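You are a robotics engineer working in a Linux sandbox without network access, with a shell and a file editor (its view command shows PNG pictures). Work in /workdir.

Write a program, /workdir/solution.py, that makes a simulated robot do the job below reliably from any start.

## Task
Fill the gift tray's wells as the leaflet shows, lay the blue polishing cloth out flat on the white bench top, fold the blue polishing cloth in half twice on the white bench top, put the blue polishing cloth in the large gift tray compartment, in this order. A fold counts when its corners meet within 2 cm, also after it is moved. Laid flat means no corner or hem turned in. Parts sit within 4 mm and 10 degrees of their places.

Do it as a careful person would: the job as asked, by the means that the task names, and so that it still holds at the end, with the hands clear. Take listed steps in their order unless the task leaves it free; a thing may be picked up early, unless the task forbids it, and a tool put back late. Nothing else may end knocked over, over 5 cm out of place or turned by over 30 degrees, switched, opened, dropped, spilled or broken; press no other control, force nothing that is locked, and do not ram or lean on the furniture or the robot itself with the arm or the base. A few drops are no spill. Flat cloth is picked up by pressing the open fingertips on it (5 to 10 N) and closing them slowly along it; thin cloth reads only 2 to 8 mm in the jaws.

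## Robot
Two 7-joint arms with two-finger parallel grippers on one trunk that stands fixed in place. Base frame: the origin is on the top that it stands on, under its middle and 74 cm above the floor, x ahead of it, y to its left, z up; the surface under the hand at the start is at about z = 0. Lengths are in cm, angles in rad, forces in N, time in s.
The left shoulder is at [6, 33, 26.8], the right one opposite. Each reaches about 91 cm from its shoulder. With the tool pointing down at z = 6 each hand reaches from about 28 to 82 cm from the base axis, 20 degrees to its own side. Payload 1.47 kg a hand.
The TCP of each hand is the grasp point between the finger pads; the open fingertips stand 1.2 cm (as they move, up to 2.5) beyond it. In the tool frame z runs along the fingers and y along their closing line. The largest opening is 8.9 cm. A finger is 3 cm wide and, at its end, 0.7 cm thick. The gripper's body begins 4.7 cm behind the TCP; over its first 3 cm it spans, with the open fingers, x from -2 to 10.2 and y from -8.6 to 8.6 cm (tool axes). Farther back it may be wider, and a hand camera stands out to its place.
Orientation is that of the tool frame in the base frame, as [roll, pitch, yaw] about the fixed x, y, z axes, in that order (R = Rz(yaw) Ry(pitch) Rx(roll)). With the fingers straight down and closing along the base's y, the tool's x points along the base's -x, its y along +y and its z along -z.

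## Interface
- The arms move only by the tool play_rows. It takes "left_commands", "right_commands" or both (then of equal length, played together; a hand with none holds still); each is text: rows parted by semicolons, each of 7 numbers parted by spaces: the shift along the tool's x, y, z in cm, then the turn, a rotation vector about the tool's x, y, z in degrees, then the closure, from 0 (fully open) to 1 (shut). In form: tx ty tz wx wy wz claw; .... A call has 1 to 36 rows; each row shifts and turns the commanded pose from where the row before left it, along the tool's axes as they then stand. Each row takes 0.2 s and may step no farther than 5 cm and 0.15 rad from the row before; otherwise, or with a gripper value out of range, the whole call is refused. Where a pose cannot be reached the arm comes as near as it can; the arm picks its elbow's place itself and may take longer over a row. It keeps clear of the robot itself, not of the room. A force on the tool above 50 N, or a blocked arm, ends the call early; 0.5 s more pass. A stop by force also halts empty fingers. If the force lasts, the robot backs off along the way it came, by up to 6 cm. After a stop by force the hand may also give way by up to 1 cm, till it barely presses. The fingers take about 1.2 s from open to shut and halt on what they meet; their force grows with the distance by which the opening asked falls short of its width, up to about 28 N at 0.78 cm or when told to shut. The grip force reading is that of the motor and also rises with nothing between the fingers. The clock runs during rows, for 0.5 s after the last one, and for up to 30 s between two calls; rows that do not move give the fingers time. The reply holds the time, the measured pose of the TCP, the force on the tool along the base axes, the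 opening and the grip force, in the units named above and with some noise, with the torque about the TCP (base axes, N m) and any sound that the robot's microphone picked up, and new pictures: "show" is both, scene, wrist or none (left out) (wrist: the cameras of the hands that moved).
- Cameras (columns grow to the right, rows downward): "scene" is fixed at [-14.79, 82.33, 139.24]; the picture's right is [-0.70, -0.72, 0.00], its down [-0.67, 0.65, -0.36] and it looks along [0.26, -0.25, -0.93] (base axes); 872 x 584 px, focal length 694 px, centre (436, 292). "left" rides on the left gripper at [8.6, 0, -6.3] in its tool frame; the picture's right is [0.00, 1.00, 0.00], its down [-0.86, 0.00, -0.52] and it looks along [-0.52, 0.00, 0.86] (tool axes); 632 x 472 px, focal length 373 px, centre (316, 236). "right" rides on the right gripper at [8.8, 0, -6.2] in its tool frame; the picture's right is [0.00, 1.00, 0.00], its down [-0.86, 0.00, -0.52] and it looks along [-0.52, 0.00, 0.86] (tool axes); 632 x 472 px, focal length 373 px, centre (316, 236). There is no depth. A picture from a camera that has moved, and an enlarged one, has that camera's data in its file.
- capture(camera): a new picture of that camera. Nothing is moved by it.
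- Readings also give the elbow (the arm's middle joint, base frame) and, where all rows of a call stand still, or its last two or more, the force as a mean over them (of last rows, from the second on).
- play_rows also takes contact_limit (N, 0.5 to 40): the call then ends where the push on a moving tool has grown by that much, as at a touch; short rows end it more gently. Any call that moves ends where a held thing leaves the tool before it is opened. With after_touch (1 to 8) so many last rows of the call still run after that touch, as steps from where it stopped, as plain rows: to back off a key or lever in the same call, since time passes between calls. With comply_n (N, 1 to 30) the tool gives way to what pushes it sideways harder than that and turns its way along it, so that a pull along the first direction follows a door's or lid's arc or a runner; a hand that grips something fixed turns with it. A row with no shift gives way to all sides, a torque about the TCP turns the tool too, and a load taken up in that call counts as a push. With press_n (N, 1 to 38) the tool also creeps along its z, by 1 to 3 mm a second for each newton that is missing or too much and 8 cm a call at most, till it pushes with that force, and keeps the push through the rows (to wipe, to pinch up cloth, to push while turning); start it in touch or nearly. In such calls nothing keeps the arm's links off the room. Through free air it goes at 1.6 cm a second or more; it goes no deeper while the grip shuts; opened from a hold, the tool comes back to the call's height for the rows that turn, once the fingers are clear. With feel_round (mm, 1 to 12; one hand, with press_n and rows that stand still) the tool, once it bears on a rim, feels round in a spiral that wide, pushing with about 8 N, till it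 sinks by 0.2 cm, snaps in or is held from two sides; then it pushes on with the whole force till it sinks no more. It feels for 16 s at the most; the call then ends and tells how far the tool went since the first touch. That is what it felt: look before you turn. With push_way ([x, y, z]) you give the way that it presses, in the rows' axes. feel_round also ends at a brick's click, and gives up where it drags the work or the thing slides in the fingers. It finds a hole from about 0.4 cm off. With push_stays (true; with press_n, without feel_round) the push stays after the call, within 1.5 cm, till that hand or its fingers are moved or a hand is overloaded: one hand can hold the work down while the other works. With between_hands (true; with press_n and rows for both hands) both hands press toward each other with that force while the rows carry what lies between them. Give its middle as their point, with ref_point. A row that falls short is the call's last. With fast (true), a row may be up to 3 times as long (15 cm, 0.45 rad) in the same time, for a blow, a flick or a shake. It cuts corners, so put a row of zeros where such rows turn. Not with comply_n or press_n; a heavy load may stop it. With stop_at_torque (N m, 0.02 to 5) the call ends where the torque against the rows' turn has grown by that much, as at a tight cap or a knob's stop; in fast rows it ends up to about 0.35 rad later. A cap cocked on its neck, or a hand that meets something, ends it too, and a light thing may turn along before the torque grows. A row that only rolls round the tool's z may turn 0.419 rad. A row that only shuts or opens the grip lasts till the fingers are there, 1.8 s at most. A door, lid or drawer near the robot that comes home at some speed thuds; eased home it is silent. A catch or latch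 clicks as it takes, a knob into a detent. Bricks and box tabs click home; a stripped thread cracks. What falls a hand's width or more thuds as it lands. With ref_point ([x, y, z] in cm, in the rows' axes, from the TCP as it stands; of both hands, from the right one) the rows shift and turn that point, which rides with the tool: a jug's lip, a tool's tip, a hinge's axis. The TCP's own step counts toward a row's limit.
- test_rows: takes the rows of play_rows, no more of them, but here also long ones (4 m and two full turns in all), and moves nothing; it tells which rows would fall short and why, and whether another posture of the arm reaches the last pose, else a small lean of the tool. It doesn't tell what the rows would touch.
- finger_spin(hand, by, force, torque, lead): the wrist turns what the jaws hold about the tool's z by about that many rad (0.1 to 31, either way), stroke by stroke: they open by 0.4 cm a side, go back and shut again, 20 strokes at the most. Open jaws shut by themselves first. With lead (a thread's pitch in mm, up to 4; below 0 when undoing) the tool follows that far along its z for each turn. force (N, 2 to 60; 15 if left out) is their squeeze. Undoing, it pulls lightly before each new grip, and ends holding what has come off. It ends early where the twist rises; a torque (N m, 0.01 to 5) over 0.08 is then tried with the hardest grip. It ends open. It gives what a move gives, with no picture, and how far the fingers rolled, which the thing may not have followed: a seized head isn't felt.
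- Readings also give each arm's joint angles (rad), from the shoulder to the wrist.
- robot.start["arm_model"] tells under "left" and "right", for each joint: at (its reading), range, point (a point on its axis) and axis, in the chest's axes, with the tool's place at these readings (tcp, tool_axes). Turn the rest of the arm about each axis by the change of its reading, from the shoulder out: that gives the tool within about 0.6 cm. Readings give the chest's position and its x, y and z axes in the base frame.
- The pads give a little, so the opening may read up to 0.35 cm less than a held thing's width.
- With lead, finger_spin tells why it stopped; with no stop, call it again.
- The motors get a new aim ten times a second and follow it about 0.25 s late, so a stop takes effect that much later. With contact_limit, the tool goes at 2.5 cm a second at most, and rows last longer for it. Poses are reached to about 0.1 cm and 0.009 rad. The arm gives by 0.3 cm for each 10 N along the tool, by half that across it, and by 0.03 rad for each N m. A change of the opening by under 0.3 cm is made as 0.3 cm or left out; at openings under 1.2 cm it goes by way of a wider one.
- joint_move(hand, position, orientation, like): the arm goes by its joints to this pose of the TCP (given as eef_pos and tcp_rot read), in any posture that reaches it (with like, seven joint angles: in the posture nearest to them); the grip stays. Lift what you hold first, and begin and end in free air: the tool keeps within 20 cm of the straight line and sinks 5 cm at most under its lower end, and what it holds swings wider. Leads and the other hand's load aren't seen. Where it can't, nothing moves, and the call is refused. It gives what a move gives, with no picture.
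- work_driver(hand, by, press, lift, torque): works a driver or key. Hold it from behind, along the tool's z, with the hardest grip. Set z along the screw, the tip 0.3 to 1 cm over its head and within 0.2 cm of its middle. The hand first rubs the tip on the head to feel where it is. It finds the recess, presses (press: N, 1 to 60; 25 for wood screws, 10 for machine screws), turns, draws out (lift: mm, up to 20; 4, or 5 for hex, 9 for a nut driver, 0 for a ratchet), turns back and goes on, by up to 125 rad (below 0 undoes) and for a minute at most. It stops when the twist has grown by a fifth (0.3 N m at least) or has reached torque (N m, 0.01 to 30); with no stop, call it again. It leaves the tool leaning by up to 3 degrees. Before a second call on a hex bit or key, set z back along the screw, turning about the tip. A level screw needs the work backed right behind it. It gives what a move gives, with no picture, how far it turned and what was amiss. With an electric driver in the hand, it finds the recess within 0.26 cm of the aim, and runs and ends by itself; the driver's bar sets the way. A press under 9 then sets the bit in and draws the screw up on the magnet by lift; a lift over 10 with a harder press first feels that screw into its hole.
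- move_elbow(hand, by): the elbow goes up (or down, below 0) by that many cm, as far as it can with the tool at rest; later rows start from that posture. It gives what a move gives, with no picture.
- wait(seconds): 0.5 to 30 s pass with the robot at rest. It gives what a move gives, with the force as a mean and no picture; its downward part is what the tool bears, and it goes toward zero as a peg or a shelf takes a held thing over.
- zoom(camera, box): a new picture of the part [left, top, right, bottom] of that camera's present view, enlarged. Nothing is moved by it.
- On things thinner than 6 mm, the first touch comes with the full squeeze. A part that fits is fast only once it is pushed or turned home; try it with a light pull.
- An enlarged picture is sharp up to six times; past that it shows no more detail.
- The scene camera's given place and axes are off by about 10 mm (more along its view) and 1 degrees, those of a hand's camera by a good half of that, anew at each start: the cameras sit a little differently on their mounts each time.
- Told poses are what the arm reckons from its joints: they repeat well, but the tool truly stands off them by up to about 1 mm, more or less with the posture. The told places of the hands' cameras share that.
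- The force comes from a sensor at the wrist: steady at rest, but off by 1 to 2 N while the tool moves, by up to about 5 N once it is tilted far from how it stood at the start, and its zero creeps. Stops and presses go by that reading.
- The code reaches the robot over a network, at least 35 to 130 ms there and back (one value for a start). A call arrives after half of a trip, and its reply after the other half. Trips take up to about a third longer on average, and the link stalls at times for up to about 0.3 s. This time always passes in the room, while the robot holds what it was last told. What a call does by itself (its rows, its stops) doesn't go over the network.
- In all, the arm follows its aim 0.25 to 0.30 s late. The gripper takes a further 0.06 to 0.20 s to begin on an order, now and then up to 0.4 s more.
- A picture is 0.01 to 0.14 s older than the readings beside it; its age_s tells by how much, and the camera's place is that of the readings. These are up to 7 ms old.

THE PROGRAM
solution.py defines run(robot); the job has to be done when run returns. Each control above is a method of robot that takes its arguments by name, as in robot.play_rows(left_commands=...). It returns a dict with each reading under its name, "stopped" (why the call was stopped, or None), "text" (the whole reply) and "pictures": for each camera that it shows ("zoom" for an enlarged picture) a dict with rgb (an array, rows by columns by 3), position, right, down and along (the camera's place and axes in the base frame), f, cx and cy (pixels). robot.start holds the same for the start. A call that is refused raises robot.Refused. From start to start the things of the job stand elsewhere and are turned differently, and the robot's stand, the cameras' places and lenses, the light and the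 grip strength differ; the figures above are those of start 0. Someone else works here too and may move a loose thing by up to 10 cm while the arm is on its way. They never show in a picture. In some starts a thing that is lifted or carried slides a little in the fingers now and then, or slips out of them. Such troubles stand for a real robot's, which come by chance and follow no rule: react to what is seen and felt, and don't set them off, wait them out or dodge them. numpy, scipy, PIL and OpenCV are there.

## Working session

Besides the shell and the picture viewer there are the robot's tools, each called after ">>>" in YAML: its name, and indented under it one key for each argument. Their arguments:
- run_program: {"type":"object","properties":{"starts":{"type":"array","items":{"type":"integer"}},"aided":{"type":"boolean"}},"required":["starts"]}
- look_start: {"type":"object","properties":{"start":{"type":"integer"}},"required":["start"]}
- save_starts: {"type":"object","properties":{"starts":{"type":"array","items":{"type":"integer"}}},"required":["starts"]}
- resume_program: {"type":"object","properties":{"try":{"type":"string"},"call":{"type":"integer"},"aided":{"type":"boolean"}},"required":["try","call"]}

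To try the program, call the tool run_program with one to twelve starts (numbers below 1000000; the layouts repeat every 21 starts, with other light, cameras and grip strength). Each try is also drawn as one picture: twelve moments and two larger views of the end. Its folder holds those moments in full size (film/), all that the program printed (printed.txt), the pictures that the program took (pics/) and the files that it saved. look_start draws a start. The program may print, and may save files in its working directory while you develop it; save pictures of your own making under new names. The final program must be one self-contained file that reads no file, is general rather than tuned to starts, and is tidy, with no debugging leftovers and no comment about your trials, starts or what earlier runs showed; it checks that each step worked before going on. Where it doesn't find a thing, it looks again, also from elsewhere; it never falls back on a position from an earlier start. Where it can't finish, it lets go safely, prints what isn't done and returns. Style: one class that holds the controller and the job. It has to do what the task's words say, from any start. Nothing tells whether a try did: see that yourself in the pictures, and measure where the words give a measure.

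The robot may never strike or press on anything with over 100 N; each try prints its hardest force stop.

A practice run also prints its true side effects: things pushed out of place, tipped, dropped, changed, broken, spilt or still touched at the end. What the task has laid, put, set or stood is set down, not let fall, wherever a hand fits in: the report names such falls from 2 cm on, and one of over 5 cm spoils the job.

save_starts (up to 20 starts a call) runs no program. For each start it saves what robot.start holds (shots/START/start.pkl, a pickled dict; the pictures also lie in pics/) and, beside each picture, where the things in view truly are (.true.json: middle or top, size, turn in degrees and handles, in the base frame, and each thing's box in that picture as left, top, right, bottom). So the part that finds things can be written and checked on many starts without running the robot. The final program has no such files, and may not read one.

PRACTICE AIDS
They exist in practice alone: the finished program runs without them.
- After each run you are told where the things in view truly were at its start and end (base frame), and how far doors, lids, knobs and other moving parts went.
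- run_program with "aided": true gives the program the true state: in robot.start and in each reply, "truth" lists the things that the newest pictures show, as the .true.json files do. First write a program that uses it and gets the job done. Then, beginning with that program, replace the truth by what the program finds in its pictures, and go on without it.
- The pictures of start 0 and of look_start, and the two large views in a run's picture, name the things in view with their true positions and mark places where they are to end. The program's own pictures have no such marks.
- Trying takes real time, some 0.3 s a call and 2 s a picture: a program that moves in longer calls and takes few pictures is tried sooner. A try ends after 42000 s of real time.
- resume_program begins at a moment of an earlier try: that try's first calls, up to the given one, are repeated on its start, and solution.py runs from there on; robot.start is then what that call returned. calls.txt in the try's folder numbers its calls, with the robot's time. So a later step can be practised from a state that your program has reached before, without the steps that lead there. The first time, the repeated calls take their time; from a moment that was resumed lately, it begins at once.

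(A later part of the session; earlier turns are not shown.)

```bash
cd /workdir && cat src/50_parts.py
```

```text
    # ------------------------------------------------------------------ filling the wells

    def look_from(self, hand, poses, opening=OPEN):
        """Views from those of the poses that are free."""
        for pose in poses:
            if self.margin({hand: [pose, pose]}) > 0.5:
                self.travel(hand, pose, opening)
                yield self.look(hand)

    def best_way(self, hand, ways, width, in_tray=False, costs=0.0, least=-0.3):
        """Of several ways, one that has room and needs little turning of the wrist."""
        margins = np.array([self.margin({hand: way}, width, in_tray) for way in ways])
        turns = np.array([abs(way[0][3] - self.pose(hand)[3]) + 10 * length(way[0][4:]) for way in ways])
        best = np.argmax(np.minimum(margins, 1.2) - turns / 800 - costs - 99 * (margins < least))
        if margins[best] < least:
            raise RuntimeError(f"no room for the {hand} hand")
        return ways[best]

    def survey(self, nudge=(0.0, 0.0), opening=OPEN):
        """Look over the bench, and find the leaflet, the tray and the cloth."""
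        poses = [shifted(np.array(pose, float), nudge) for pose in SURVEY_POSES]
        views = list(self.look_from(LEFT, poses, opening))
        leaflet, tray = find_leaflet(views), find_tray(views)
        self.leaflet = self.leaflet if leaflet is None else leaflet
        if tray is not None and (self.tray is None or length((tray - self.tray) * [1, 1, 0.2]) > 1.5):
            self.tray = tray
        if len(self.filled) < len(WELLS):
            self.clutter["cloth"] = max((heap_cylinders(view, view.blue > 0.15, 6.5) for view in views), key=len)
        return views

    def find_bearings(self):
        """Learn where everything stands, and how the left camera sits."""
        self.go_home(RIGHT)
        view = self.look(RIGHT)
        self.clutter["laundry"] = heap_cylinders(view, view.yellow > 0.2, 12.0)
        for nudge in NUDGES:
            views = self.survey(nudge)
            if self.tray is None or self.leaflet is None:
                continue
            wells = self.on_tray([9.6, 0.0])
            sides = [pose_at(wells + 1.5 * toward(yaw), z, yaw) for yaw, z in [(0, 10), (-90, 13), (-250, 13), (-180, 10)]]
            views += self.look_from(LEFT, sides)
            if self.calibrate(views):
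                for view in views:
                    self.take_stock(view)
                return
        raise RuntimeError("the tray and its leaflet weren't found")

    def seek(self, kind):
        """An upright, loose part of this kind; where none is known, look for it anew, from other places each time."""
        strays = []
        for nudge in [None, *NUDGES, *NUDGES]:
            if strays:
                with suppress(RuntimeError):
                    self.stand_up(kind, *self.see_fallen(kind, self.random.choice(strays)))
                self.go_home(LEFT)
            if nudge is not None:
                views = self.survey(nudge)
                self.loose = []
                for view in views:
                    self.take_stock(view)
                strays = [xy for view in views for xy, _ in self.strays_in(view, kind)]
            for part in self.loose:
                if part.kind == kind:
                    return part
        raise RuntimeError(f"no upright {kind} was found")

    def see_fallen(self, kind, xy):
        """The middle, tilt and heading of a part that has fallen about here, from close views all round."""
        sightings = []
        for view in self.look_from(LEFT, [pose_at(xy, 13, yaw, (-8, 0)) for yaw in sorted(self.yaws_for(xy, 0))]):
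            sightings += [(view, pixels) for place, pixels in self.strays_in(view, kind) if length(place - xy) < 3.5]
        fit = fit_fallen(sightings, SILHOUETTES.get(kind, PARTS[kind].profile), xy) if len(sightings) > 1 else None
        if fit is None or np.median(abs(fit.fun)) > 0.15:
            raise RuntimeError(f"no fallen {kind} lies there")
        return fit.x[:3], *fit.x[3:]

    def stand_up(self, kind, middle, tilt, turn):
        """Grip a fallen part across its axis, and swing the wrist over to stand it in the empty compartment."""
        width = PARTS[kind].width
        z, opening = middle[2] - min(0.5, width / 2 - 1.1), width + 1.4
        twists = np.arange(-180, 180, 30) if tilt < 15 else np.array([0, 16, -16])
        grips = [(twist, min(tilt, lean)) for twist in twists for lean in (28, 19, 10, 0, -14)]
        ways = [[self.unwound(LEFT, tip_pose(middle, z + up, turn + 180 + twist, lean * toward(turn), width)) for up in (CARRY_LIFT, 0)]
                for twist, lean in grips]
        costs = np.array([abs(twist) / 100 - lean / 40 for twist, lean in grips])
        above, low = self.best_way(LEFT, ways, opening, in_tray=self.floor_at(middle[:2]) > 0, costs=costs, least=-0.8)
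        self.travel(LEFT, above, opening)
        self.lower(LEFT, low[2], 3, 0.3)
        if self.pose(LEFT)[2] > low[2] + 1.2:  # a finger has met a neighbour, and pushes that aside
            self.grip(LEFT, opening + 2.8, 3)
            return self.move(LEFT, above)
        self.grip(LEFT, width - 0.9, 3)
        try:
            self.move(LEFT, above, step=1.5)
            swing = min(tilt - above[4:] @ toward(turn), 66)
            over = tip_pose(self.on_tray(COMPARTMENT), 7.0, -180, (-swing, 0), width)
            if self.width(LEFT) > width - 0.6 and self.carry(over):
                self.lower(LEFT, over[2] - 6.0, 2.5)
        finally:
            self.grip(LEFT, opening, 3)
            self.move(LEFT, shifted(self.pose(LEFT), z=5), step=1.5)

    def yaws_for(self, xy, turn):
        """The yaws at which the left hand can take a round part, or a square one with this heading."""
        yaws = np.arange(0, 360, 15) if turn is None else turn + np.arange(0, 360, 90)
        return [self.unwound(LEFT, pose_at(xy, 0, yaw))[3] for yaw in yaws]

    def way_onto(self, part, opening):
        """From where the camera sees the part well, down to the grasp; askew only where there is no other room."""
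        shape = PARTS[part.kind]

        def way(yaw, beyond, lean, last):
            return [tip_pose(part.xy + ahead * toward(yaw), part.floor + GRASP_HEIGHT + up, yaw, np.multiply(share, lean), shape.width)
                    for ahead, up, share in [(beyond, CARRY_LIFT, 1), (0, CARRY_LIFT, 1), (0, 1.5, max(last, 0.7)), (0, 0, last)]]

        yaws, outward = self.yaws_for(part.xy, part.turn), unit(part.xy - SHOULDER[LEFT][:2])
        square = [way(yaw, beyond, lean, 0) for yaw in yaws
                  for beyond, lean in [(2, (0, 0)), (0, (0, -8)), (0, (-12, 5)), (0, (-25, 5))]]
        if part.turn is not None:
            yaws = yaws + self.yaws_for(part.xy, part.turn - 18) + self.yaws_for(part.xy, part.turn + 18)
        askew = [way(yaw, 0, lean, 0.7) for yaw in yaws for lean in (16 * outward, -16 * outward)]
        costs = np.repeat([0.0, 1.1], [len(square), len(askew)])
        return self.best_way(LEFT, square + askew, opening, part.floor > 0, costs)

    def held_place(self, view, hold):
        """How far ahead of the fingers' middle the held part is, by its near edge; None if that isn't seen."""
        pose, shape, capped = self.pose(LEFT), PARTS[hold.kind], hold.kind == "phial"
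        z, radius = (shape.rest if capped else shape.profile)[0]
        ahead = np.arange(-1.0, 1.0, 0.01)
        strip = pose[:2] + turned(np.dstack(np.meshgrid(ahead - radius, np.linspace(-0.2, 0.2, 9))), pose[3])
        colour, level = part_colour(view, hold.kind)
        shade = sample(view, np.clip(colour / level, 0.5, 1.2), at_height(strip, pose[2] - hold.drop + z)).mean(0)
        rise = np.convolve(np.gradient(shade), np.bartlett(21), "same") * (-1 if capped else 1)
        first = np.argmax(rise > 0.6 * rise.max())
        return ahead[rise[:first + 25].argmax()] if rise.max() > 0.15 else None

    def approach(self, kind, opening):
        """Go above a part of this kind and see it from there. Gives the part and the way down, if it is still there."""
        known = self.seek(kind)
        self.loose = [part for part in self.loose if part is not known]
        way = np.array(self.way_onto(known, opening))
        self.travel(LEFT, way[0], opening)
        for part in self.take_stock(self.look(LEFT)):
            turn = wrap(part.turn - known.turn, 90) if part.kind == kind == "brooch" else 0.0
            if part.kind == kind and length(part.xy - known.xy) < 0.6 and abs(turn) < 6:
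                return part, way[1:] + pose_at(part.xy - known.xy, 0, turn)
        return None, None

    def pick_up(self, kind):
        """Grip a part of this kind and lift it. Gives how it is held, or None if that didn't work."""
        width = PARTS[kind].width
        part, way = self.approach(kind, width + 1.5)
        if part is None:
            return None
        self.move(LEFT, way[0])
        if not self.play({LEFT: self.steps(way, 0.5, 4)}, contact_limit=4):
            self.move(LEFT, way[-1])
            self.grip(LEFT, width - 0.9, 3)
            view, pose = self.look(LEFT), self.pose(LEFT)
            hold = SimpleNamespace(kind=kind, drop=pose[2] - part.floor, ahead=(part.xy - pose[:2]) @ toward(pose[3]),
                                   turn=None if part.turn is None else pose[3] - wrap(part.turn - self.tray[2], 90))
            hold.seen = self.held_place(view, hold)
            hold.leeway = 0.38 if part.floor > 0 else 0.2  # gold mirrors the tray's lining, which shifts the edge seen
            hold.square = (length(pose[4:]) < 2 and self.width(LEFT) < width + 0.1
                           and hold.seen is not None and abs(hold.seen - hold.ahead) < 0.6)
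            if self.width(LEFT) > width - 0.5:
                self.loose = [other for other in self.loose if other is not part]
                self.load[LEFT] = [[7, *(width / 2 - 0.5) * toward(angle), hold.drop - 0.5, 0.5] for angle in range(0, 360, 60)]
                if not self.play({LEFT: self.steps(way[::-1], 1.5, 5)}):
                    return hold
        self.load[LEFT] = []
        self.grip(LEFT, width + 1.5)
        self.move(LEFT, way[0], step=1.5)
        return None

    def carry(self, goal):
        """Travel with a part in the left hand. Tells whether it is still there."""
        width = self.width(LEFT)
        stopped = self.play({LEFT: self.steps([self.pose(LEFT), *self.route(LEFT, goal, width)], 3.0)})
        return not stopped and self.width(LEFT) > width - 0.4

    def lower(self, hand, z, force, step=0.2):
        """Go down to the height z. Tells whether the hand touched something on the way."""
        pose = self.pose(hand)
        return self.play({hand: self.steps([pose, raised(pose, z)], step)}, contact_limit=force)

    def let_go(self, hold):
        self.load[LEFT] = []
        self.grip(LEFT, PARTS[hold.kind].width + 0.5)
        self.move(LEFT, raised(self.pose(LEFT), max(self.pose(LEFT)[2], hold.drop + CARRY_LIFT + 0.5)), step=1.5)

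    def set_aside(self, hold):
        """Stand a badly held part in the empty compartment, to take it anew from there."""
        place = self.on_tray(COMPARTMENT + [2.0, 0.0])
        if self.carry(self.unwound(LEFT, pose_at(place, hold.drop + CARRY_LIFT, self.pose(LEFT)[3]))):
            self.lower(LEFT, hold.drop + TRAY_FLOOR - 0.2, 3, 0.3)

    def insert(self, well, hold):
        """Lower the held part into its well, feeling for the opening if it meets the rim."""
        yaw, seat = self.pose(LEFT)[3], hold.drop + TRAY_FLOOR
        if hold.turn is not None:
            yaw += wrap(self.tray[2] - yaw, 90)
        for miss in [(0, 0), *(0.13 * toward(np.array([0, 180, 60, 240, 120, 300])))]:
            over = pose_at(self.on_tray(well.xy) + turned(np.subtract(miss, [hold.ahead, 0]), yaw), hold.drop + FOAM_TOP + 0.4, yaw)
            self.move(LEFT, raised(over, max(over[2], self.pose(LEFT)[2])), over, step=1.2)
            self.move(LEFT, over)
            self.lower(LEFT, seat - 0.3, 2.5, 0.12)
            if self.pose(LEFT)[2] < seat + 0.6:
                if self.pose(LEFT)[2] > seat + 0.15:
                    self.lower(LEFT, seat - 0.1, 5, 0.1)
                return True
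            self.move(LEFT, over)
        self.move(LEFT, raised(over, hold.drop + CARRY_LIFT))
        return False

    def has_slid(self, view, hold):
        place = self.held_place(view, hold)
        return place is None or abs(place - hold.seen) > hold.leeway

    def deliver(self, well, hold):
        """Carry the held part to its well and seat it, or else set it down safely."""
        for _ in range(3 if hold.square else 0):
            xy = self.on_tray(well.xy)
            yaws = self.yaws_for(xy, None if hold.turn is None else self.tray[2])
            ways = [[pose_at(xy + ahead * toward(yaw), hold.drop + up, yaw)
                     for ahead, up in [(2.5, CARRY_LIFT), (0, CARRY_LIFT), (0, TRAY_FLOOR)]] for yaw in yaws]
            twists = 0 if hold.turn is None else abs(wrap(np.array(yaws) - hold.turn))
            lookout = self.best_way(LEFT, ways, self.width(LEFT) + 0.6, in_tray=True, costs=twists / 300)[0]
            if not self.carry(lookout):
                break
            view = self.look(LEFT)
            if self.track_tray(view, well):
                if not self.has_slid(view, hold) and self.insert(well, hold):
                    self.let_go(hold)
                    self.move(LEFT, raised(lookout, 11.0))
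                    return
                break
            self.survey(opening=None)
        if self.width(LEFT) > PARTS[hold.kind].width - 0.6:
            self.set_aside(hold)
        self.let_go(hold)

    def fill_wells(self):
        for index, well in enumerate(WELLS):
            for _ in range(8):
                if index in self.filled:
                    break
                self.go_home(LEFT)
                hold = self.pick_up(well.kind)
                if hold:
                    self.deliver(well, hold)
                    self.take_stock(self.look(LEFT))
            if index not in self.filled:
                raise RuntimeError(f"the {well.kind} couldn't be seated")
```

```bash
cd /workdir && cat src/10_geom.py src/30_core.py src/40_look.py
```

```text
def unit(v):
    v = np.asarray(v, float)
    return v / np.maximum(np.linalg.norm(v, axis=-1, keepdims=True), 1e-9)


def length(v):
    return np.linalg.norm(v, axis=-1)


def heading(v):
    v = np.asarray(v, float)
    return np.degrees(np.arctan2(v[..., 1], v[..., 0]))


def toward(angle):
    return np.stack([np.cos(np.radians(angle)), np.sin(np.radians(angle))], -1)


def wrap(angle, period=360.0):
    return (angle + period / 2) % period - period / 2


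def turned(points, angle):
    return np.asarray(points, float) @ np.array([toward(angle), toward(angle + 90)])


def pose_at(xy, z, yaw, lean=(0.0, 0.0)):
    return np.array([xy[0], xy[1], z, yaw, lean[0], lean[1]], float)


def raised(pose, z):
    return pose_at(pose, z, pose[3], pose[4:])


def axes_of(poses):
    """The tool's axes (as columns) for one pose or an array of them."""
    poses = np.asarray(poses, float)
    zero = np.zeros_like(poses[..., 0])
    lean = Rotation.from_rotvec(np.stack([-poses[..., 5], poses[..., 4], zero], -1), degrees=True)
    spin = Rotation.from_rotvec(np.stack([zero, zero, poses[..., 3]], -1), degrees=True)
    return (lean * spin).as_matrix() * [-1.0, 1.0, -1.0]


def pose_of(position, axes):
    up = -axes[:, 2]
    lean = unit(up[:2]) * np.degrees(np.arctan2(length(up[:2]), up[2]))
    spin = axes_of(pose_at(position, 0, 0, lean)).T @ axes
    return pose_at(position, position[2], -heading(spin[:, 0]), lean)


def fingertip(width):
    """How far the fingertips stand beyond the TCP at this opening."""
    return np.sqrt(5.5 ** 2 - (width / 2 - 0.8) ** 2) - 2.94


def tip_pose(xy, z, yaw, lean=(0.0, 0.0), width=0.2):
    """The pose that has the middle of the fingertips at this place."""
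    pose = pose_at(xy, z, yaw, lean)
    pose[:3] -= fingertip(width) * axes_of(pose)[:, 2]
    return pose


def shifted(pose, xy=(0.0, 0.0), z=0.0):
    return pose + pose_at(xy, z, 0.0)


def box_distance(points, low, high):
    """Signed distance to an axis-parallel box."""
    beyond = np.maximum(np.asarray(low) - points, points - np.asarray(high))
    return length(np.maximum(beyond, 0)) + np.minimum(beyond.max(-1), 0)


def link_frames(hand, joints):
    """The origin and the axes of each link and, last, of the tool."""
    origin, frame = SHOULDER[hand], np.eye(3)
    origins, frames = [], []
    for index, (offset, angle) in enumerate(zip(LINKS, np.r_[joints * JOINT_SENSE[hand], np.pi])):
        c, s = np.cos(angle), np.sin(angle)
        origin = origin + frame @ offset
        frame = frame @ ([[c, 0, s], [0, 1, 0], [-s, 0, c]] if index in (1, 3, 5) else [[c, -s, 0], [s, c, 0], [0, 0, 1]])
        origins.append(origin)
        frames.append(frame)
    return np.array(origins), np.array(frames)


def sweep(hand, joints, poses, width, load):
    """Foresee the arm on its way through the poses, turning its joints as little as it can.

    Gives the spheres that cover it at each pose, and how much room its joints have left.
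    """
    tip, half = fingertip(width), width / 2
    spheres = ARM_SPHERES + load
    for side in (-1, 1):
        spheres += [[7, x, side * (half + 0.3), tip - 0.5, 0.5] for x in (-1.1, 0, 1.1)]
        spheres += [[7, x, side * (half + 0.5), tip - 2.2, 0.8] for x in (-0.8, 0.8)]
        spheres += [[7, 0, side * (half + 0.9), tip - 4.4, 1.6], [7, 0, side * (half + 2.2), tip - 7, 2.0]]
    spheres = np.array(spheres) * [1, 1, JOINT_SENSE[hand][0], 1, 1]
    link = spheres[:, 0].astype(int)
    joints = np.array(joints)
    origins, frames = link_frames(hand, joints)
    centres, room = [], []
    for pose, axes in zip(poses, axes_of(poses)):
        for _ in range(4):
            hinges = frames[range(7), :, [2, 1, 2, 1, 2, 1, 2]] * JOINT_SENSE[hand][:, None]
            jacobian = np.c_[np.cross(hinges, origins[7] - origins[:7]), 20 * hinges].T
            error = np.r_[pose[:3] - origins[7], 10 * np.cross(frames[7].T, axes.T).sum(0)]
            joints += jacobian.T @ np.linalg.solve(jacobian @ jacobian.T + 0.5 * np.eye(6), error)
            origins, frames = link_frames(hand, joints)
            short = length(pose[:3] - origins[7])
            if short < 0.2:
                break
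        centres.append(origins[link] + np.einsum("nij,nj->ni", frames[link], spheres[:, 1:4]))
        room.append(-short if short > 0.5 else 12 * min(*(joints - JOINT_RANGE[0]), *(JOINT_RANGE[1] - joints)))
    return SimpleNamespace(centres=np.array(centres), radii=spheres[:, 4], room=np.array(room), joints=joints)


def lean_to_reach(xy):
    """How the left wrist has to lean outward for the fingers to reach a place near the arm's own foot."""
    out = xy - SHOULDER[LEFT][:2]
    return np.interp(length(out), [13, 24], [28, 0]) * unit(out)


def in_lane(along, across=0.0):
    return LANE[:2] + turned([along, across], LANE[2])


class GiftPacker:
    """The two-arm controller and the job. A step that can't go on raises RuntimeError."""

    def __init__(self, robot):
        self.robot = robot
        self.now = dict(robot.start)
        self.opening = {hand: self.now[hand + "_width"] for hand in SHOULDER}
        self.mount = {hand: np.zeros(7) for hand in SHOULDER}
        self.load = {hand: [] for hand in SHOULDER}
        self.white = {}
        self.tray = None
        self.leaflet = None
        self.clutter = {}
        self.loose = []
        self.filled = set()
        self.done = 0
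        self.tolerances = iter(FLAT_TOLERANCES)
        self.fold_grips = list(FOLD_GRIPS)
        self.random = np.random.default_rng(0)

    # ------------------------------------------------------------------ motion

    def pose(self, hand):
        """The measured pose, its yaw counted the way the last joint is wound."""
        axes = Rotation.from_euler("xyz", self.now[hand + "_tcp_rot"]).as_matrix()
        pose = pose_of(self.now[hand + "_eef_pos"], axes)
        spin = np.degrees(self.now[hand + "_joint angles"][6]) * (1 if hand == LEFT else -1)
        near = heading(pose[:2] - SHOULDER[hand][:2]) - 180 + spin
        pose[3] = near + wrap(pose[3] - near)
        return pose

    def width(self, hand):
        return self.now[hand + "_width"]

    def twist(self, hand):
        """How far the upper arm is twisted, in rad."""
        return abs(self.now[hand + "_joint angles"][2])

    @staticmethod
    def unwound(hand, pose):
        """The same pose with the yaw that lies within the last joint's range."""
        middle = heading(pose[:2] - SHOULDER[hand][:2]) - 180
        return pose_at(pose, pose[2], middle + wrap(pose[3] - middle), pose[4:])

    @staticmethod
    def steps(waypoints, step=4.0, turn=7.5):
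        """Poses along straight legs, the first left out. A waypoint may hold a pose per hand."""
        poses = []
        for a, b in zip(waypoints, waypoints[1:]):
            change = np.asarray(b) - a
            count = max(1, np.ceil(length(change[..., :3]).max() / step), np.ceil(length(change[..., 3:]).max() / turn))
            poses.extend(np.linspace(a, b, int(count) + 1)[1:])
        return np.array(poses)

    def room_distance(self, points):
        """Distance from points to the furniture, the robot's columns and the things on the bench."""
        flat = points[..., :2]
        gaps = [BACK_WALL_X - points[..., 0], SIDE_WALL_Y - points[..., 1], box_distance(points, *SILL) - 0.5,
                length(flat) - 4.5]
        girth = np.interp(points[..., 2], [2, 4, 7, 15], [6.8, 5.8, 5.8, 7.3])
        gaps += [np.maximum(length(flat - shoulder[:2]) - girth, points[..., 2] - 30) for shoulder in SHOULDER.values()]
        if self.leaflet is not None:
            local = turned(flat - self.leaflet[:2], -self.leaflet[2])
            face = 0.454 * points[..., 2] - 0.891 * local[..., 0]
            beyond = np.stack([face, abs(local[..., 1]) - 21.0, points[..., 2] - 26.5], -1)
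            gaps.append(box_distance(beyond, -1e3, 0) - 0.3)
        return np.min(gaps, 0)

    def clutter_distance(self, points, in_tray):
        """Distance from points to the tray and to the loose things, each a set of upright cylinders."""
        gaps = [np.full(points.shape[:-1], 99.0)]
        if self.tray is not None and not in_tray:
            local = np.dstack([turned(points[..., :2] - self.tray[:2], -self.tray[2]), points[..., 2]])
            gaps.append(box_distance(local, [*-TRAY_HALF, -9], [*TRAY_HALF, TRAY_RIM]))
        cylinders = [[*xy, PARTS[kind].width * (0.62 if kind == "brooch" else 0.5), floor + PARTS[kind].height]
                     for kind, xy, floor in self.uprights()]
        cylinders += [row for rows in self.clutter.values() for row in rows]
        if cylinders:
            x, y, radius, height = np.transpose(cylinders)
            low = points[..., 2] < height.max() + 8
            near = points[low][:, None]
            distance = np.maximum(length(near[..., :2] - np.c_[x, y]) - radius, near[..., 2] - height)
            gaps[0][low] = distance.min(1)
        return np.min(gaps, 0)

    def uprights(self):
        """The kind, place and floor of each part that is known to stand loose or in its well."""
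        return ([(part.kind, part.xy, part.floor) for part in self.loose]
                + [(WELLS[index].kind, self.on_tray(WELLS[index].xy), TRAY_FLOOR) for index in self.filled])

    def on_tray(self, local):
        return self.tray[:2] + turned(local, self.tray[2])

    def margins(self, paths, width=None, in_tray=False):
        """The room that the arms have at each pose of their paths; below zero it can't be taken."""
        arms = {hand: sweep(hand, self.now[hand + "_joint angles"], paths.get(hand, [self.pose(hand)]),
                            width if width and hand in paths else self.width(hand), self.load[hand]) for hand in SHOULDER}
        left, right = arms.values()
        apart = length(left.centres[:, :, None] - right.centres[:, None]) - left.radii[:, None] - right.radii
        gaps = [apart.min((1, 2))]
        for arm in map(arms.get, paths):
            distance = np.minimum(self.room_distance(arm.centres), self.clutter_distance(arm.centres, in_tray))
            sill = (box_distance(arm.centres, *SILL) - arm.radii - 0.5).min(1)
            gaps += [arm.room, (distance - arm.radii).min(1), 3 * sill]
        return np.min(gaps, 0)

    def margin(self, ways, width=None, in_tray=False):
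        """The least room along each hand's waypoints, not counting the way to the first."""
        waypoints = np.stack(list(ways.values()), 1)
        lead = self.steps([np.array([self.pose(hand) for hand in ways]), waypoints[0]], 8.0, 25.0)
        poses = np.array([*lead, *self.steps(waypoints, 1.5)])
        return self.margins(dict(zip(ways, poses.swapaxes(0, 1))), width, in_tray)[len(lead) - 1:].min()

    def play(self, paths, openings=None, **options):
        """Run the hands through equally many poses. Tells whether the rows were stopped."""
        rows = {}
        for hand, poses in paths.items():
            poses = np.vstack([self.pose(hand), poses])
            axes = axes_of(poses)
            shifts = np.einsum("nij,ni->nj", axes[:-1], np.diff(poses[:, :3], axis=0))
            turns = Rotation.from_matrix(axes[:-1].transpose(0, 2, 1) @ axes[1:]).as_rotvec(degrees=True)
            asked = np.broadcast_to(self.opening[hand] if openings is None else openings, len(shifts))
            self.opening[hand] = asked[-1]
            table = np.c_[shifts, turns, np.clip(1 - asked / OPEN, 0, 1)]
            rows[hand + "_commands"] = [" ".join(f"{value:.4f}" for value in row) for row in table]
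        for first in range(0, len(shifts), 36):
            commands = {key: ";".join(lines[first:first + 36]) for key, lines in rows.items()}
            self.now.update(self.robot.play_rows(**commands, **options))
            if self.now["stopped"]:
                return True
        return False

    def follow(self, paths, openings=None):
        """Play paths that should meet nothing, and check that the hands arrived. Cloth may drop off open fingers."""
        while self.play(paths, openings):
            if "left the tool" not in self.now["stopped"] or any(self.load[hand] or self.opening[hand] == 0 for hand in paths):
                raise RuntimeError(self.now["stopped"])
            passed = sum(length(np.array(poses) - self.pose(hand)) for hand, poses in paths.items()).argmin()
            paths = {hand: poses[passed:] for hand, poses in paths.items()}
        for hand, poses in paths.items():
            if length(self.pose(hand)[:3] - poses[-1][:3]) > 1.5:
                raise RuntimeError(f"the {hand} hand fell short of its goal")

    def move(self, hand, *waypoints, step=3.0, opening=None):
        self.follow({hand: self.steps([self.pose(hand), *waypoints], step)}, opening)

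    def grip(self, hand, opening, rows=1, **options):
        openings = np.linspace(self.opening[hand], opening, rows + 1)[1:]
        self.play({hand: np.tile(self.pose(hand), (rows, 1))}, openings, **options)

    def rest(self, seconds=0.5):
        self.now.update(self.robot.wait(seconds=seconds))

    def route(self, hand, goal, width):
        """Waypoints through free air: the plainest way if it is clear, else one bent until it is."""
        start, base = self.pose(hand), SHOULDER[hand][:2]

        def rated(vias):
            margins = self.margins({hand: self.steps([start, start, *vias, goal], 1.5)}, width)
            ramp = 0.12 * np.arange(len(margins)) - 0.4
            wanted = np.minimum(1.2, np.minimum(margins[0] + ramp, max(margins[-1], 0.3) + ramp[::-1]))
            return SimpleNamespace(vias=vias, lack=(np.maximum(wanted - margins, 0) ** 2).sum(),
                                   passable=margins.min() > min(-0.3, margins[0] - 0.2, max(margins[-1], -0.7) - 0.1))

        bearing = (heading(start[:2] - base) + heading(goal[:2] - base)) / 2
        hub = base + 29.0 * toward(bearing) if hand == LEFT else [28.0, (start[1] + goal[1]) / 2]
        aside = turned(unit(goal[:2] - start[:2]), 90)
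        plain = [[]] + [[shifted((start + goal) / 2, by * aside)] for by in (5, -5, 10, -10)]
        for z in sorted({max(start[2], goal[2], floor) for floor in (0.0, 10.5, 14.0, 22.0, 30.0)}):
            plain += [[raised(start, z), raised(goal, z)],
                      [raised(start, z), pose_at(hub, z, (start[3] + goal[3]) / 2), raised(goal, z)]]
        plain += [[raised(start, max(start[2], 12)), pose_at(hub, 18, (start[3] + goal[3]) / 2), raised(goal, max(goal[2], 12))]]
        best = None
        for option in map(rated, plain):
            if best is None or option.lack < best.lack:
                best = option
            if best.lack < 0.05:
                break
        for _ in range(400):
            if best.lack < 0.05:
                break
            vias = np.array(best.vias) if len(best.vias) else np.linspace(start, goal, 5)[1:-1]
            vias[self.random.integers(len(vias))] += self.random.normal(0, [2, 2, 2.5, 10, 6, 6]) * self.random.uniform(0.3, 1.5)
            vias[:, 2] = np.maximum(vias[:, 2], min(start[2], goal[2]))
            best = min(best, rated(vias), key=lambda option: option.lack)
        if best.lack >= 0.05 and not best.passable:
            raise RuntimeError(f"no clear way for the {hand} hand")
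        return [*best.vias, goal]

    def travel(self, hand, goal, opening=None):
        way = self.route(hand, goal, self.width(hand) if opening is None else opening)
        self.move(hand, *way, step=4.5, opening=opening)

    def go_home(self, hand):
        """Go to the waiting place and there undo the twist that the upper arm has gathered."""
        home = HOME[hand]
        if length(self.pose(hand) - home) > 1.5:
            self.travel(hand, home)
        if self.twist(hand) > 0.2:
            joints = [np.radians(heading(home[:2] - SHOULDER[hand][:2])) * JOINT_SENSE[hand][0], -0.3, 0.0, 2.3, 0.0, 1.1, 0.0]
            self.now.update(self.robot.joint_move(
                hand=hand, position=home[:3].tolist(), orientation=Rotation.from_matrix(axes_of(home)).as_euler("xyz").tolist(),
                like=sweep(hand, joints, np.tile(home, (3, 1)), OPEN, []).joints.tolist()))

    # ------------------------------------------------------------------ seeing

    def view_of(self, hand, picture):
        """A picture's camera, its colour contrasts and the pixels that the fingers leave clear."""
        image = cv2.GaussianBlur(picture["rgb"].astype(np.float32), (0, 0), 0.8)
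        grey = image.min(2)
        white = self.white.setdefault(hand, np.median(image[grey > np.percentile(grey, 60)], 0))
        r, g, b = (image * white.mean() / white).transpose(2, 0, 1)
        view = SimpleNamespace(
            origin=np.array(picture["position"]), axes=np.array([picture[key] for key in ("right", "down", "along")]).T,
            focal=picture["f"], centre=np.array([picture["cx"], picture["cy"]]), mount=self.mount[hand],
            red=contrast(r, g), yellow=contrast(g, b), blue=contrast(b, r), light=g / np.percentile(grey, 85))
        pose, half, tip = self.pose(hand), self.width(hand) / 2, fingertip(self.width(hand))
        fingers = np.zeros(grey.shape, np.uint8)
        for side in (-1, 1):
            box = [[x, side * (half + y), tip - z] for x in (-1.7, 1.7) for y, z in [(-0.3, -0.3), (1.2, -0.3), (-0.3, 7), (3.5, 6)]]
            corners = to_pixels(view, pose[:3] + box @ axes_of(pose).T)
            cv2.fillConvexPoly(fingers, cv2.convexHull(corners.astype(np.int32)), 1)
        view.clear = fingers == 0
        return view

    def look(self, hand):
        self.rest()
        return self.view_of(hand, self.robot.capture(camera=hand)["pictures"][hand])

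    def calibrate(self, views):
        """Find how the left camera sits on its mount, and the tray, from the wells seen from all sides."""
        sightings = well_sightings(views, self.tray, WELLS)
        if len({id(view) for view, _, _ in sightings}) < 4:
            return False
        fit = robust_fit(lambda x: np.r_[well_errors(sightings, x[:3], x[3:]), 0.05 * x[3:]], np.r_[self.tray, np.zeros(7)])
        if np.percentile(abs(fit.fun), 80) > 0.1:
            return False
        self.tray, self.mount[LEFT][:] = fit.x[:3], fit.x[3:]
        return True

    def track_tray(self, view, well):
        """Set the tray's place right by an empty well. Tells whether that was seen about where it should be."""
        sightings = well_sightings([view], self.tray, [well])
        if not sightings:
            return False
        fit = robust_fit(lambda xy: well_errors(sightings, np.r_[xy, self.tray[2]]), self.tray[:2])
        if np.percentile(abs(fit.fun), 80) > 0.1 or length(fit.x - self.tray[:2]) > 1.5:
            return False
        self.tray[:2] = fit.x
        return True

    def floor_at(self, xy):
        """The height that a part at this place stands on."""
        local = turned(xy - self.tray[:2], -self.tray[2])
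        return TRAY_FLOOR if (abs(local) < TRAY_HALF).all() else 0.0

    def in_sight(self, view, xy):
        """Whether this is a place on the bench that neither the leaflet nor the room hides from the view."""
        return xy[0] > FRONT_EDGE_X and self.room_distance(np.linspace([*xy, 2.2], view.origin, 30)).min() > 0.3

    def strays_in(self, view, kind):
        """The place and outline of each patch that has this part's colour and belongs to no upright part."""
        patches = outlines(view, *((view.yellow, 0.15) if kind == "ring" else part_colour(view, kind)), convex=True)
        uprights = [to_pixels(view, np.r_[xy, floor + 2.0]) for _, xy, floor in self.uprights()]
        for pixels in patches:
            flat = to_level(view, pixels, 2.0)
            taken = any(cv2.pointPolygonTest(np.float32(pixels), point, False) > 0 for point in uprights)
            if (self.in_sight(view, flat.mean(0)) and 0.2 < area(flat) / PARTS[kind].width ** 2 < 2.5
                    and stands_out(view, kind, pixels) and not taken):
                yield flat.mean(0), pixels

    def parts_in(self, view, kinds):
        """The upright parts of these kinds that a view shows, on the bench or the tray."""
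        found = []
        for kind in kinds:
            shape = PARTS[kind]
            for pixels in outlines(view, *part_colour(view, kind), convex=kind != "phial"):
                flat = to_level(view, pixels, 2.2)
                xy = flat.mean(0)
                if not (self.in_sight(view, xy) and 0.12 < area(flat) / shape.width ** 2 < 2.0 and stands_out(view, kind, pixels)):
                    continue
                z = self.floor_at(xy)
                fit = robust_fit(lambda place: part_errors(view, shape, pixels, place, z), xy)
                error = np.percentile(abs(fit.fun), 75)
                if error < 0.13 + 0.001 * length([*xy, 2.2] - view.origin):
                    turn = brooch_heading(view, fit.x, z) if kind == "brooch" else None
                    found.append(SimpleNamespace(kind=kind, xy=fit.x, floor=z, turn=turn))
        return found

    def take_stock(self, view):
        """Note the parts in view as seated or loose. Gives the loose ones."""
        fresh = []
        for part in self.parts_in(view, {well.kind for index, well in enumerate(WELLS) if index not in self.filled}):
            seats = {index for index, well in enumerate(WELLS)
                     if well.kind == part.kind and length(self.on_tray(well.xy) - part.xy) < 0.45}
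            self.filled |= seats
            if part.floor == 0 or (part.xy - self.tray[:2]) @ toward(self.tray[2]) < FOAM_FROM:
                fresh.append(part)
        # A glint of gold on a larger part can pass for a thimble.
        larger = [part for part in fresh + self.loose if part.kind != "thimble"]
        fresh = [part for part in fresh if part.kind != "thimble" or all(length(part.xy - other.xy) > 2.4 for other in larger)]
        self.loose = fresh + [old for old in self.loose if all(length(old.xy - new.xy) > 2.0 for new in fresh)]
        return fresh
```

```bash
cd /workdir && cat src/60_cloth.py
```

```text
    # ------------------------------------------------------------------ handling cloth

    def see_cloth(self, hand=LEFT, whole=True, first=()):
        """The cloth's shape, from as many views as it takes to see some or the whole of it."""
        known, cloth = 0, None
        self.go_home(hand)
        for view in self.look_from(hand, np.array([*first, *LOOKOUTS[hand]], float)):
            cells, places = cloth_cells(view)
            known = np.where(known == 0, np.sign(cells), known)
            mask = largest_patch(cv2.morphologyEx(np.uint8(known > 0), cv2.MORPH_OPEN, np.ones((3, 3))))
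            unseen = (cv2.dilate(mask, np.ones((9, 9))) > 0) & cv2.erode(np.uint8(known == 0), np.ones((3, 3)))
            cloth = shape_of(mask, places) if mask.sum() > 3000 else None
            if cloth and not (whole and unseen.any()):
                break
        self.go_home(hand)
        if cloth is None:
            raise RuntimeError("the cloth wasn't found")
        return cloth

    def tips(self, hand):
        """The hand's pose, with the place of its shut fingertips for that of the TCP."""
        pose = self.pose(hand)
        return np.r_[pose[:3] + fingertip(0.2) * axes_of(pose)[:, 2], pose[3:]]

    def steer(self, hands, waypoints, step=2.5, opening=None):
        """Lead the fingertips through waypoints (one per hand in each), turning and leaning the wrists as the room demands."""
        def rated(tips):
            poses = [[tip_pose(tip, max(tip[2], 0.1 + 0.025 * length(tip[4:])), tip[3], tip[4:], opening or self.width(hand))
                      for hand, tip in zip(hands, pair)] for pair in tips]
            paths = dict(zip(hands, self.steps([np.array([*map(self.pose, hands)]), *np.array(poses)], step).swapaxes(0, 1)))
            margins = self.margins(paths, opening)
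            cost = (np.maximum(0.4 - margins, 0) ** 2).sum() + 0.01 * abs(tips - waypoints).sum()
            return SimpleNamespace(tips=tips, paths=paths, cost=cost, least=margins.min())

        best = rated(np.array(waypoints))
        for _ in range(400):
            if best.least > 0:
                break
            tips = best.tips.copy()
            tips[self.random.integers(len(tips)), self.random.integers(len(hands)), 3:] += self.random.normal(0, [2, 4, 4])
            best = min(best, rated(tips), key=lambda option: option.cost)
        if best.least < -0.8:
            raise RuntimeError("no room to move the cloth")
        self.follow(best.paths, opening)

    def touch_down(self, tips, yaws, depth, opening, stroke, hover=4.5):
        """Set the fingertips on tips of the cloth, the inner finger this deep in, with room for an inward stroke."""
        ways = {}
        for hand, tip in tips.items():
            inward = toward(tip.inward)
            xy = tip.xy + (depth - opening / 2) * inward
            lows = [self.unwound(hand, tip_pose(xy, 0.9, tip.inward + turn, width=opening)) for turn in (-90, 90, -100, -110, -70)]
            plans = [[tip_pose(xy, hover, low[3], low[4:] + lean, opening), low, shifted(low, stroke * inward, -0.7)]
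                     for low in lows for lean in [(0, 0), (-12, 0), (-22, 4), (9, -5)]]
            costs = [abs(wrap(low[3] - yaws[hand])) / 30 + abs(wrap(low[3] - tip.inward, 90)) / 10 for _, low, _ in plans]
            ways[hand] = self.best_way(hand, plans, opening, costs=np.array(costs), least=-0.7)[:2]
            self.travel(hand, ways[hand][0], opening)
        self.play({hand: np.linspace(*way, int(1.6 * hover))[1:] for hand, way in ways.items()}, contact_limit=4)
        self.play({hand: np.linspace(way[1], shifted(way[1], z=-1.5), 6) for hand, way in ways.items()}, contact_limit=3)

    def pinch(self, spots, opening, sweep):
        """Press on the bench and close the fingers slowly, moving inward by this share of what they close."""
        openings = np.r_[[opening] * 3, np.arange(opening, 1.1, -0.4), 0, 0, 0]
        sweeps = sweep * (opening - np.r_[opening, openings[:-1]])
        self.play({hand: [shifted(self.pose(hand), by * toward(spot.inward)) for by in sweeps] for hand, spot in spots.items()},
                  openings, press_n=8)
        return self.holds_cloth(spots)

    def bite(self, tips, yaws, depth=3.3, hover=4.5):
        """Pinch up the very edge of the cloth: the outer finger sweeps it against the inner.

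        Tells whether all hands hold some; if not, all let go again.
        """
        opening = depth + 1.3
        self.touch_down(tips, yaws, depth, opening, opening / 2, hover)
        if self.pinch(tips, opening, 0.5):
            return True
        self.lay_edge({hand: tip.inward + 180 for hand, tip in tips.items()})
        return False

    def holds_cloth(self, hands):
        return min(map(self.width, hands)) > 0.08

    def lift_off(self, hands):
        """Raise the fingers, leaning the wrists homeward and so away from the sill."""
        starts = {hand: self.tips(hand) for hand in hands}
        self.steer(hands, [[pose_at(start, max(z, start[2]), start[3], start[4:] + lean * unit(HOME[hand][:2] - start[:2]))
                            for hand, start in starts.items()] for z, lean in [(1.5, 0), (2.5, 10), (5.0, 18)]])

    def lay_edge(self, outwards):
        """Let go of the tips and nudge them over outward, then stroke out the crease that the pinch has left."""
        starts = {hand: self.tips(hand) for hand in outwards}
        self.play({hand: [self.pose(hand)] * 2 for hand in outwards}, 4.0)
        self.steer(outwards, [[pose_at(starts[hand][:2] + out * toward(way), z, starts[hand][3]) for hand, way in outwards.items()]
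                              for out, z in [(2.5, 1.3), (2.5, 2.0), (-1.5, 2.0)]], 0.8)
        with suppress(RuntimeError):
            self.stroke({hand: SimpleNamespace(xy=starts[hand][:2] + 3.8 * toward(way), inward=way + 180) for hand, way in outwards.items()})
        self.lift_off(outwards)

    def stroke(self, tips, depth=6.0):
        """Hold the cloth down with the inner finger while the outer one, opening, skims over the tip."""
        openings = np.r_[[1.3] * 5, np.arange(1.3, depth + 0.5, 0.4), [depth + 0.5] * 3]
        asides, paths = np.array([0, 3, -3, 6, -6]), {}
        for hand, tip in tips.items():
            inward, yaw = toward(tip.inward), self.pose(hand)[3]
            ways = [[tip_pose(tip.xy + (depth - opening / 2) * inward, z, yaw + wrap(tip.inward + 90 - yaw, 180),
                              turned([np.degrees(0.25 / (opening + 0.7)), aside], tip.inward), opening)
                     for z, opening in [(1.6, 1.3), (0.75, 1.3), *((0.35, opening) for opening in openings)]] for aside in asides]
            paths[hand] = self.best_way(hand, ways, 4.0, costs=0.5 * abs(asides), least=-0.7)
        self.follow({hand: [*np.linspace(self.pose(hand), path[0], 6), *np.linspace(*path[:2], 4)] for hand, path in paths.items()}, 1.3)
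        self.play({hand: path[2:] for hand, path in paths.items()}, openings, press_n=4)

    def release(self, hands):
        self.play({hand: [self.pose(hand)] for hand in hands}, 4.5)
        self.lift_off(hands)

    # ------------------------------------------------------------------ spreading the cloth

    @staticmethod
    def abreast(along, z, apart, yaws, splay=0.0, back=0.0):
        """Fingertip poses side by side in the lane, with yaws counted from it and the wrists leaning apart and back."""
        middle = min(0.0, 12 - apart / 2) * (along > 0)
        return [pose_at(in_lane(along, middle + side * apart / 2), z, LANE[2] + yaw, turned([-back, side * splay], LANE[2]))
                for side, yaw in zip(SIDE.values(), yaws)]

    def hands_apart(self):
        return length(self.tips(LEFT)[:3] - self.tips(RIGHT)[:3])

    def hang(self, yaws, most):
        """Lift the cloth over the near end of the lane and draw it taut, this far at most. Gives its width there."""
        apart = np.clip(self.hands_apart() - 3, 17.0, 20.0)
        lift = [[raised(self.tips(hand), 3.0) for hand in SIDE], self.abreast(-7, 14, apart, yaws, 20)]
        self.steer(SIDE, lift * (self.tips(LEFT)[2] < 14).item() + [self.abreast(-16, 29, apart, yaws, 30)])
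        for hand in SIDE:
            if self.twist(hand) > 0.9:
                self.now.update(self.robot.move_elbow(hand=hand, by=30))
        way, gains = toward(LANE[2] + 90), np.arange(0.0, (most - apart) / 2, 0.2)
        taut = self.play({hand: [shifted(self.pose(hand), SIDE[hand] * gain * way) for gain in gains] for hand in SIDE}, contact_limit=2.0)
        if not self.holds_cloth(SIDE):
            raise RuntimeError("the cloth slipped out of the fingers")
        return self.hands_apart() - 1.0 * taut

    def take_tip(self, cloth):
        """Pinch up a tip of the cloth that stands far out and is easy to reach."""
        tips = [tip_of(cloth, cloth.outline @ toward(angle)) for angle in range(0, 360, 30)]
        tips.sort(key=lambda tip: max(0, abs(length(tip.xy - SHOULDER[LEFT][:2]) - 33) - 9) - length(tip.xy - cloth.middle) + self.random.normal())
        depth = 3.3
        for tip in tips:
            with suppress(RuntimeError):
                if depth > 5.0 or self.bite({LEFT: tip}, {LEFT: -120}, depth, 7.5):
                    return
                depth += 0.8

    def take_from_tray(self):
        """Pinch up the cloth where it covers the compartment's middle, and lift it clear."""
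        above = tip_pose(self.on_tray(COMPARTMENT), 6.0, -90, width=5.0)
        self.travel(LEFT, above, 5.0)
        self.lower(LEFT, above[2] - 5.6, 4, 0.3)
        self.pinch({LEFT: SimpleNamespace(inward=0.0)}, 5.0, 0.0)
        self.move(LEFT, raised(above, 33))

    def draw_out(self, cloth):
        """Let the cloth hang from one point and lay it out lengthwise, so that a corner trails behind."""
        self.travel(RIGHT, PARKED)
        if length(cloth.points - self.on_tray(COMPARTMENT)).min() < 0.5:
            self.take_from_tray()
        else:
            self.take_tip(cloth)
        if self.opening[LEFT] > 0 or not self.holds_cloth([LEFT]):
            raise RuntimeError("the cloth couldn't be pinched")
        yaw = LANE[2] - 70
        self.steer([LEFT], [[shifted(self.tips(LEFT), z=9)], [pose_at((31, 37), 42, yaw)], [pose_at((30, 6), 42, yaw)]], 3.5)
        self.steer([LEFT], [[pose_at(xy, z, yaw)] for xy, z in [((30, 9), 36), ((32, 42), 4), ((32.5, 48), 1)]])

    def take_trailing_corner(self, hand, yaw, depths, reach):
        for depth in depths:
            cloth = self.see_cloth(hand, whole=False)
            if self.bite({hand: tip_of(cloth, reach(cloth.outline))}, {hand: yaw}, depth, 6.0):
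                return
        raise RuntimeError("a corner of the cloth couldn't be pinched")

    def lay_by_hem(self, hanging=(-90, -90), landing=(-45, -135)):
        """With two neighbouring corners in hand, let the cloth hang and lay it down the lane."""
        apart = self.hang(hanging, 26.0)
        way = [(-14, 26, 0, 30), (-9, 22, 0, 30), (0, 12, 0.25, 25), (7, 5, 0.7, 12), (10.8, 2, 1, 0)]
        self.steer(SIDE, [self.abreast(along, z, apart - share, np.add(hanging, share * np.subtract(landing, hanging)), splay)
                          for along, z, share, splay in way])
        self.lay_edge({hand: LANE[2] + yaw + 90 for hand, yaw in zip(SIDE, landing)})

    def open_out(self, cloth):
        """Find two neighbouring corners by letting the cloth hang, and lay it out from them.

        Hung from any point, its lowest point is a corner; hung from both, it is a neighbour of that corner.
        """
        self.draw_out(cloth)
        self.take_trailing_corner(RIGHT, -10, (3.5, 4.2, 4.9), lambda outline: length(outline - self.tips(LEFT)[:2]))
        yaws = (-70, -160)
        apart = self.hang(yaws, 29.0)
        self.steer(SIDE, [self.abreast(along, z, apart, yaws, splay, back)
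                          for along, z, splay, back in [(-15, 20, 25, 0), (1, 7, 10, 10), (14, 1, 0, 20)]])
        self.release([LEFT])
        self.take_trailing_corner(LEFT, LANE[2] - 90, (3.3, 3.8, 4.4), lambda outline: -outline @ toward(LANE[2]))
        self.lay_by_hem((-90, -215), (-45, -235))

    def stand_back(self):
        """Lay any cloth that is held down the lane, and go home."""
        holding = [hand for hand in SIDE if self.opening[hand] == 0]
        if any(self.tips(hand)[2] > 4 for hand in holding):
            ends = dict(zip(SIDE, self.abreast(9, 2, np.clip(self.hands_apart() - 2, 17, 24), (-70, -130))))
            self.steer(holding, [[ends[hand] for hand in holding]])
        if holding:
            self.release(holding)
        low = [hand for hand in SIDE if self.tips(hand)[2] < 3.0]
        if low:
            self.lift_off(low)
        for hand in (RIGHT, LEFT):
            self.go_home(hand)

    def lay_again(self, cloth):
        """Take the two near corners, which trailed last time, and lay the cloth out from them."""
        corners = {hand: corner_flaw(cloth, tip.inward + 180, 1.5) for hand, tip in zip(SIDE, corners_of(cloth)[:1:-1])}
        if self.bite(corners, {hand: LANE[2] - 90 - 45 * SIDE[hand] for hand in SIDE}):
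            self.lay_by_hem()

    @contextmanager
    def hand_at(self, hand, flaw):
        """Bring a hand in low from the middle of the lane, so as to pass under the sill, and take it back the same way."""
        self.go_home(OTHER[hand])
        if self.twist(hand) > 0.7:
            self.go_home(hand)
        hub, start, end = in_lane(-1.5), *(flaw.xy + inside * toward(flaw.inward) for inside in (7.7, 3.0))
        stops = [(xy, z, lean_to_reach(xy) * (hand == LEFT)) for xy, z in [(hub, 4), (hub, 2), (start, 1), (end, 0)]]
        yaws = [self.unwound(hand, pose_at(start, 0, flaw.inward + turn))[3] for turn in (-90, 90)]
        above = self.best_way(hand, [[tip_pose(xy, z, yaw, lean) for xy, z, lean in stops] for yaw in yaws], 1.3)[0]
        self.travel(hand, above, 1.3)
        way = [[pose_at(hub, 2.4, above[3])], [pose_at(start, 2.0, above[3], stops[2][2])]]
        self.steer([hand], way)
        try:
            yield
        finally:
            self.steer([hand], [*way[::-1], [pose_at(hub, 5.0, above[3], 18 * unit(HOME[hand][:2] - hub))]], opening=1.3)

    def stroke_out(self, hand, flaw):
        """Unroll a flap that lies on top of the cloth, or as much of it as the fingers span."""
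        self.stroke({hand: SimpleNamespace(xy=flaw.xy + max(0, 2 * flaw.lack - 6.6) * toward(flaw.inward), inward=flaw.inward)}, 8.3)
        self.steer([hand], [[raised(self.tips(hand), 2.9)]])

    def smooth_hems(self, cloth):
        """Stroke each turned-in hem of the opened cloth for as long as that helps. Gives its new shape."""
        for turn in (0, 90, -90):
            before = np.inf
            while cloth.area > 0.8 * CLOTH_SIDE ** 2:
                flaws = hem_flaws(cloth, turn)
                lack = sum(flaw.lack for flaw in flaws)
                if not 0 < lack < 0.75 * before:
                    break
                for flaw in flaws:
                    hand = RIGHT if max(flaw.xy + 4 * toward(flaw.inward)) < 30 else LEFT
                    with suppress(RuntimeError), self.hand_at(hand, flaw):
                        self.stroke_out(hand, flaw)
                self.stand_back()
                before, cloth = lack, self.see_cloth()
        return cloth

    def along_diagonal(self, corner, places, opening=None):
        """Lead the left fingertips, closing along a corner's diagonal, through places of [depth, height] on it."""
        yaw = self.pose(LEFT)[3] + wrap(corner.inward + 90 - self.pose(LEFT)[3], 180)
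        spots = [(corner.xy + depth * toward(corner.inward), z) for depth, z in places]
        self.steer([LEFT], [[pose_at(xy, z, yaw, lean_to_reach(xy))] for xy, z in spots], 1.2, opening)

    def see_corner(self, corner):
        """Look at a corner from close by: across its tip for what it lacks, and from farther in for the tip's height."""
        sights = []
        for depth in (3.0, 0.4):
            self.along_diagonal(corner, [(corner.lack + depth, 2.3)] * 2, 7.5)
            view = self.look(LEFT)
            cells, places = top_view(view, view.blue * view.clear, self.pose(LEFT)[:2], 7, 0.0, 0.05)
            mask = largest_patch(cv2.morphologyEx(np.uint8(cells > 0.15), cv2.MORPH_OPEN, np.ones((3, 3))))
            if not mask.any():
                raise RuntimeError("the cloth's corner wasn't where it had been seen")
            seen = corner_flaw(shape_of(mask, places), corner.inward + 180)
            sights.append([seen.xy @ toward(seen.inward) + seen.lack, view.origin[:2] @ toward(seen.inward)])
        parallax, baseline = np.diff(sights, axis=0)[0]
        seen.height = view.origin[2] * parallax / max(parallax - baseline, 1.0)
        return seen

    def uncurl(self, corner):
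        """Take a raised tip by its faces and turn it over like a page, which bends its crease the other way."""
        depth = np.interp(corner.lack, [1.1, 2.0], [0.3, 1.6])
        self.along_diagonal(corner, [(depth, 2.3)] * 4 + [(depth, 0.6)], 3.4)
        openings = np.r_[np.arange(3.4, 1.1, -0.4), 0, 0, 0]
        sweeps = 1.7 - np.r_[3.4, openings[:-1]] / 2
        self.play({LEFT: [shifted(self.pose(LEFT), by * toward(corner.inward)) for by in sweeps]}, openings)
        if self.holds_cloth([LEFT]):
            self.along_diagonal(corner, [(3, 2), (10, 2.4), *[(11, 0.5)] * 3, (10, 2.4), (3, 2), (2.2, 1.6)])
        self.grip(LEFT, 3.4)
        self.along_diagonal(corner, [(2.2, 2.3)])

    def sharpen(self, corner, most, highest):
        """Stroke out a turned corner and uncurl a raised one. Tells whether its lack and height end within these bounds."""
        corner.height = 0.0
        with suppress(RuntimeError), self.hand_at(LEFT, corner):
            corner = self.see_corner(corner)
            for _ in range(3):
                before = corner.lack
                if corner.lack > (1.35 if corner.height > 0.75 else 0.85):
                    self.stroke_out(LEFT, corner)
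                    corner = self.see_corner(corner)
                if corner.lack < 2.2 and corner.height > min(highest, np.interp(corner.lack, [0.3, 0.75], [1.7, 0.75])):
                    self.uncurl(corner)
                    corner = self.see_corner(corner)
                if corner.lack > before - 0.15:
                    break
        return corner.lack < most and corner.height < highest

    def fold_reach(self, frame):
        """How far from the flat cloth's middle the left hand has room to pinch it for the fold; None if it has none."""
        for reach in np.arange(self.fold_grips[0], 10.0, -0.5):
            pinch = tip_pose(frame.middle + turned([0, reach], frame.heading), 0.2, frame.heading - 90)
            if self.margin({LEFT: [pinch, pinch]}, 4.0) > 0.2:
                return reach
        return None

    def lies_flat(self, cloth, tolerance):
        """Whether the cloth lies square and at its full size in the lane, with room for the hands to fold it."""
        frame = frame_of(cloth)
        lack = max([frame.stray - 1.0, *(flaw.lack for turn in (0, 90, 180, 270) for flaw in hem_flaws(cloth, turn))])
        in_place = length(frame.middle - LANE[:2]) < 5.0 and self.fold_reach(frame) is not None
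        return in_place and lack < tolerance + 0.6 and frame.skew < 2.5

    def finish_off(self, cloth, tolerance):
        """Put right the hems and corners of the opened cloth. Tells whether it then lies flat."""
        cloth = self.smooth_hems(cloth)
        left, right = corners_of(cloth)[:2]
        corners = [corner_flaw(cloth, heading(left.xy - right.xy) + turn) for turn in (-45, -135, 45, 135)]
        # The near corners have to lie the lower, since they are drawn over the bench in the fold.
        return (all([self.sharpen(corner, tolerance + 0.15, tolerance + 1.0) for corner in corners[:2]])
                and self.lies_flat(self.see_cloth(), tolerance)
                and all(self.sharpen(corner, tolerance, tolerance + 0.25) for corner in corners[2:]))

    def spread_cloth(self):
        """Work the cloth until it lies flat in the lane, and give its frame."""
        layings = 0
        for tolerance in self.tolerances:
            self.stand_back()
            cloth = self.see_cloth()
            if cloth.area > 0.8 * CLOTH_SIDE ** 2:
                flat = self.finish_off(cloth, tolerance)
                self.stand_back()
                cloth = self.see_cloth()
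                if flat and self.lies_flat(cloth, tolerance):
                    return frame_of(cloth)
            corners = corners_of(cloth)
            opened = cloth.area > 0.49 * CLOTH_SIDE ** 2 and length(corners[2].xy - corners[3].xy) > 18
            layings = layings + 1 if opened and layings < (9 if cloth.area > 0.9 * CLOTH_SIDE ** 2 else 3) else 0
            try:
                (self.lay_again if layings else self.open_out)(cloth)
            except RuntimeError:
                layings *= 3
        raise RuntimeError("the cloth couldn't be laid flat")
```

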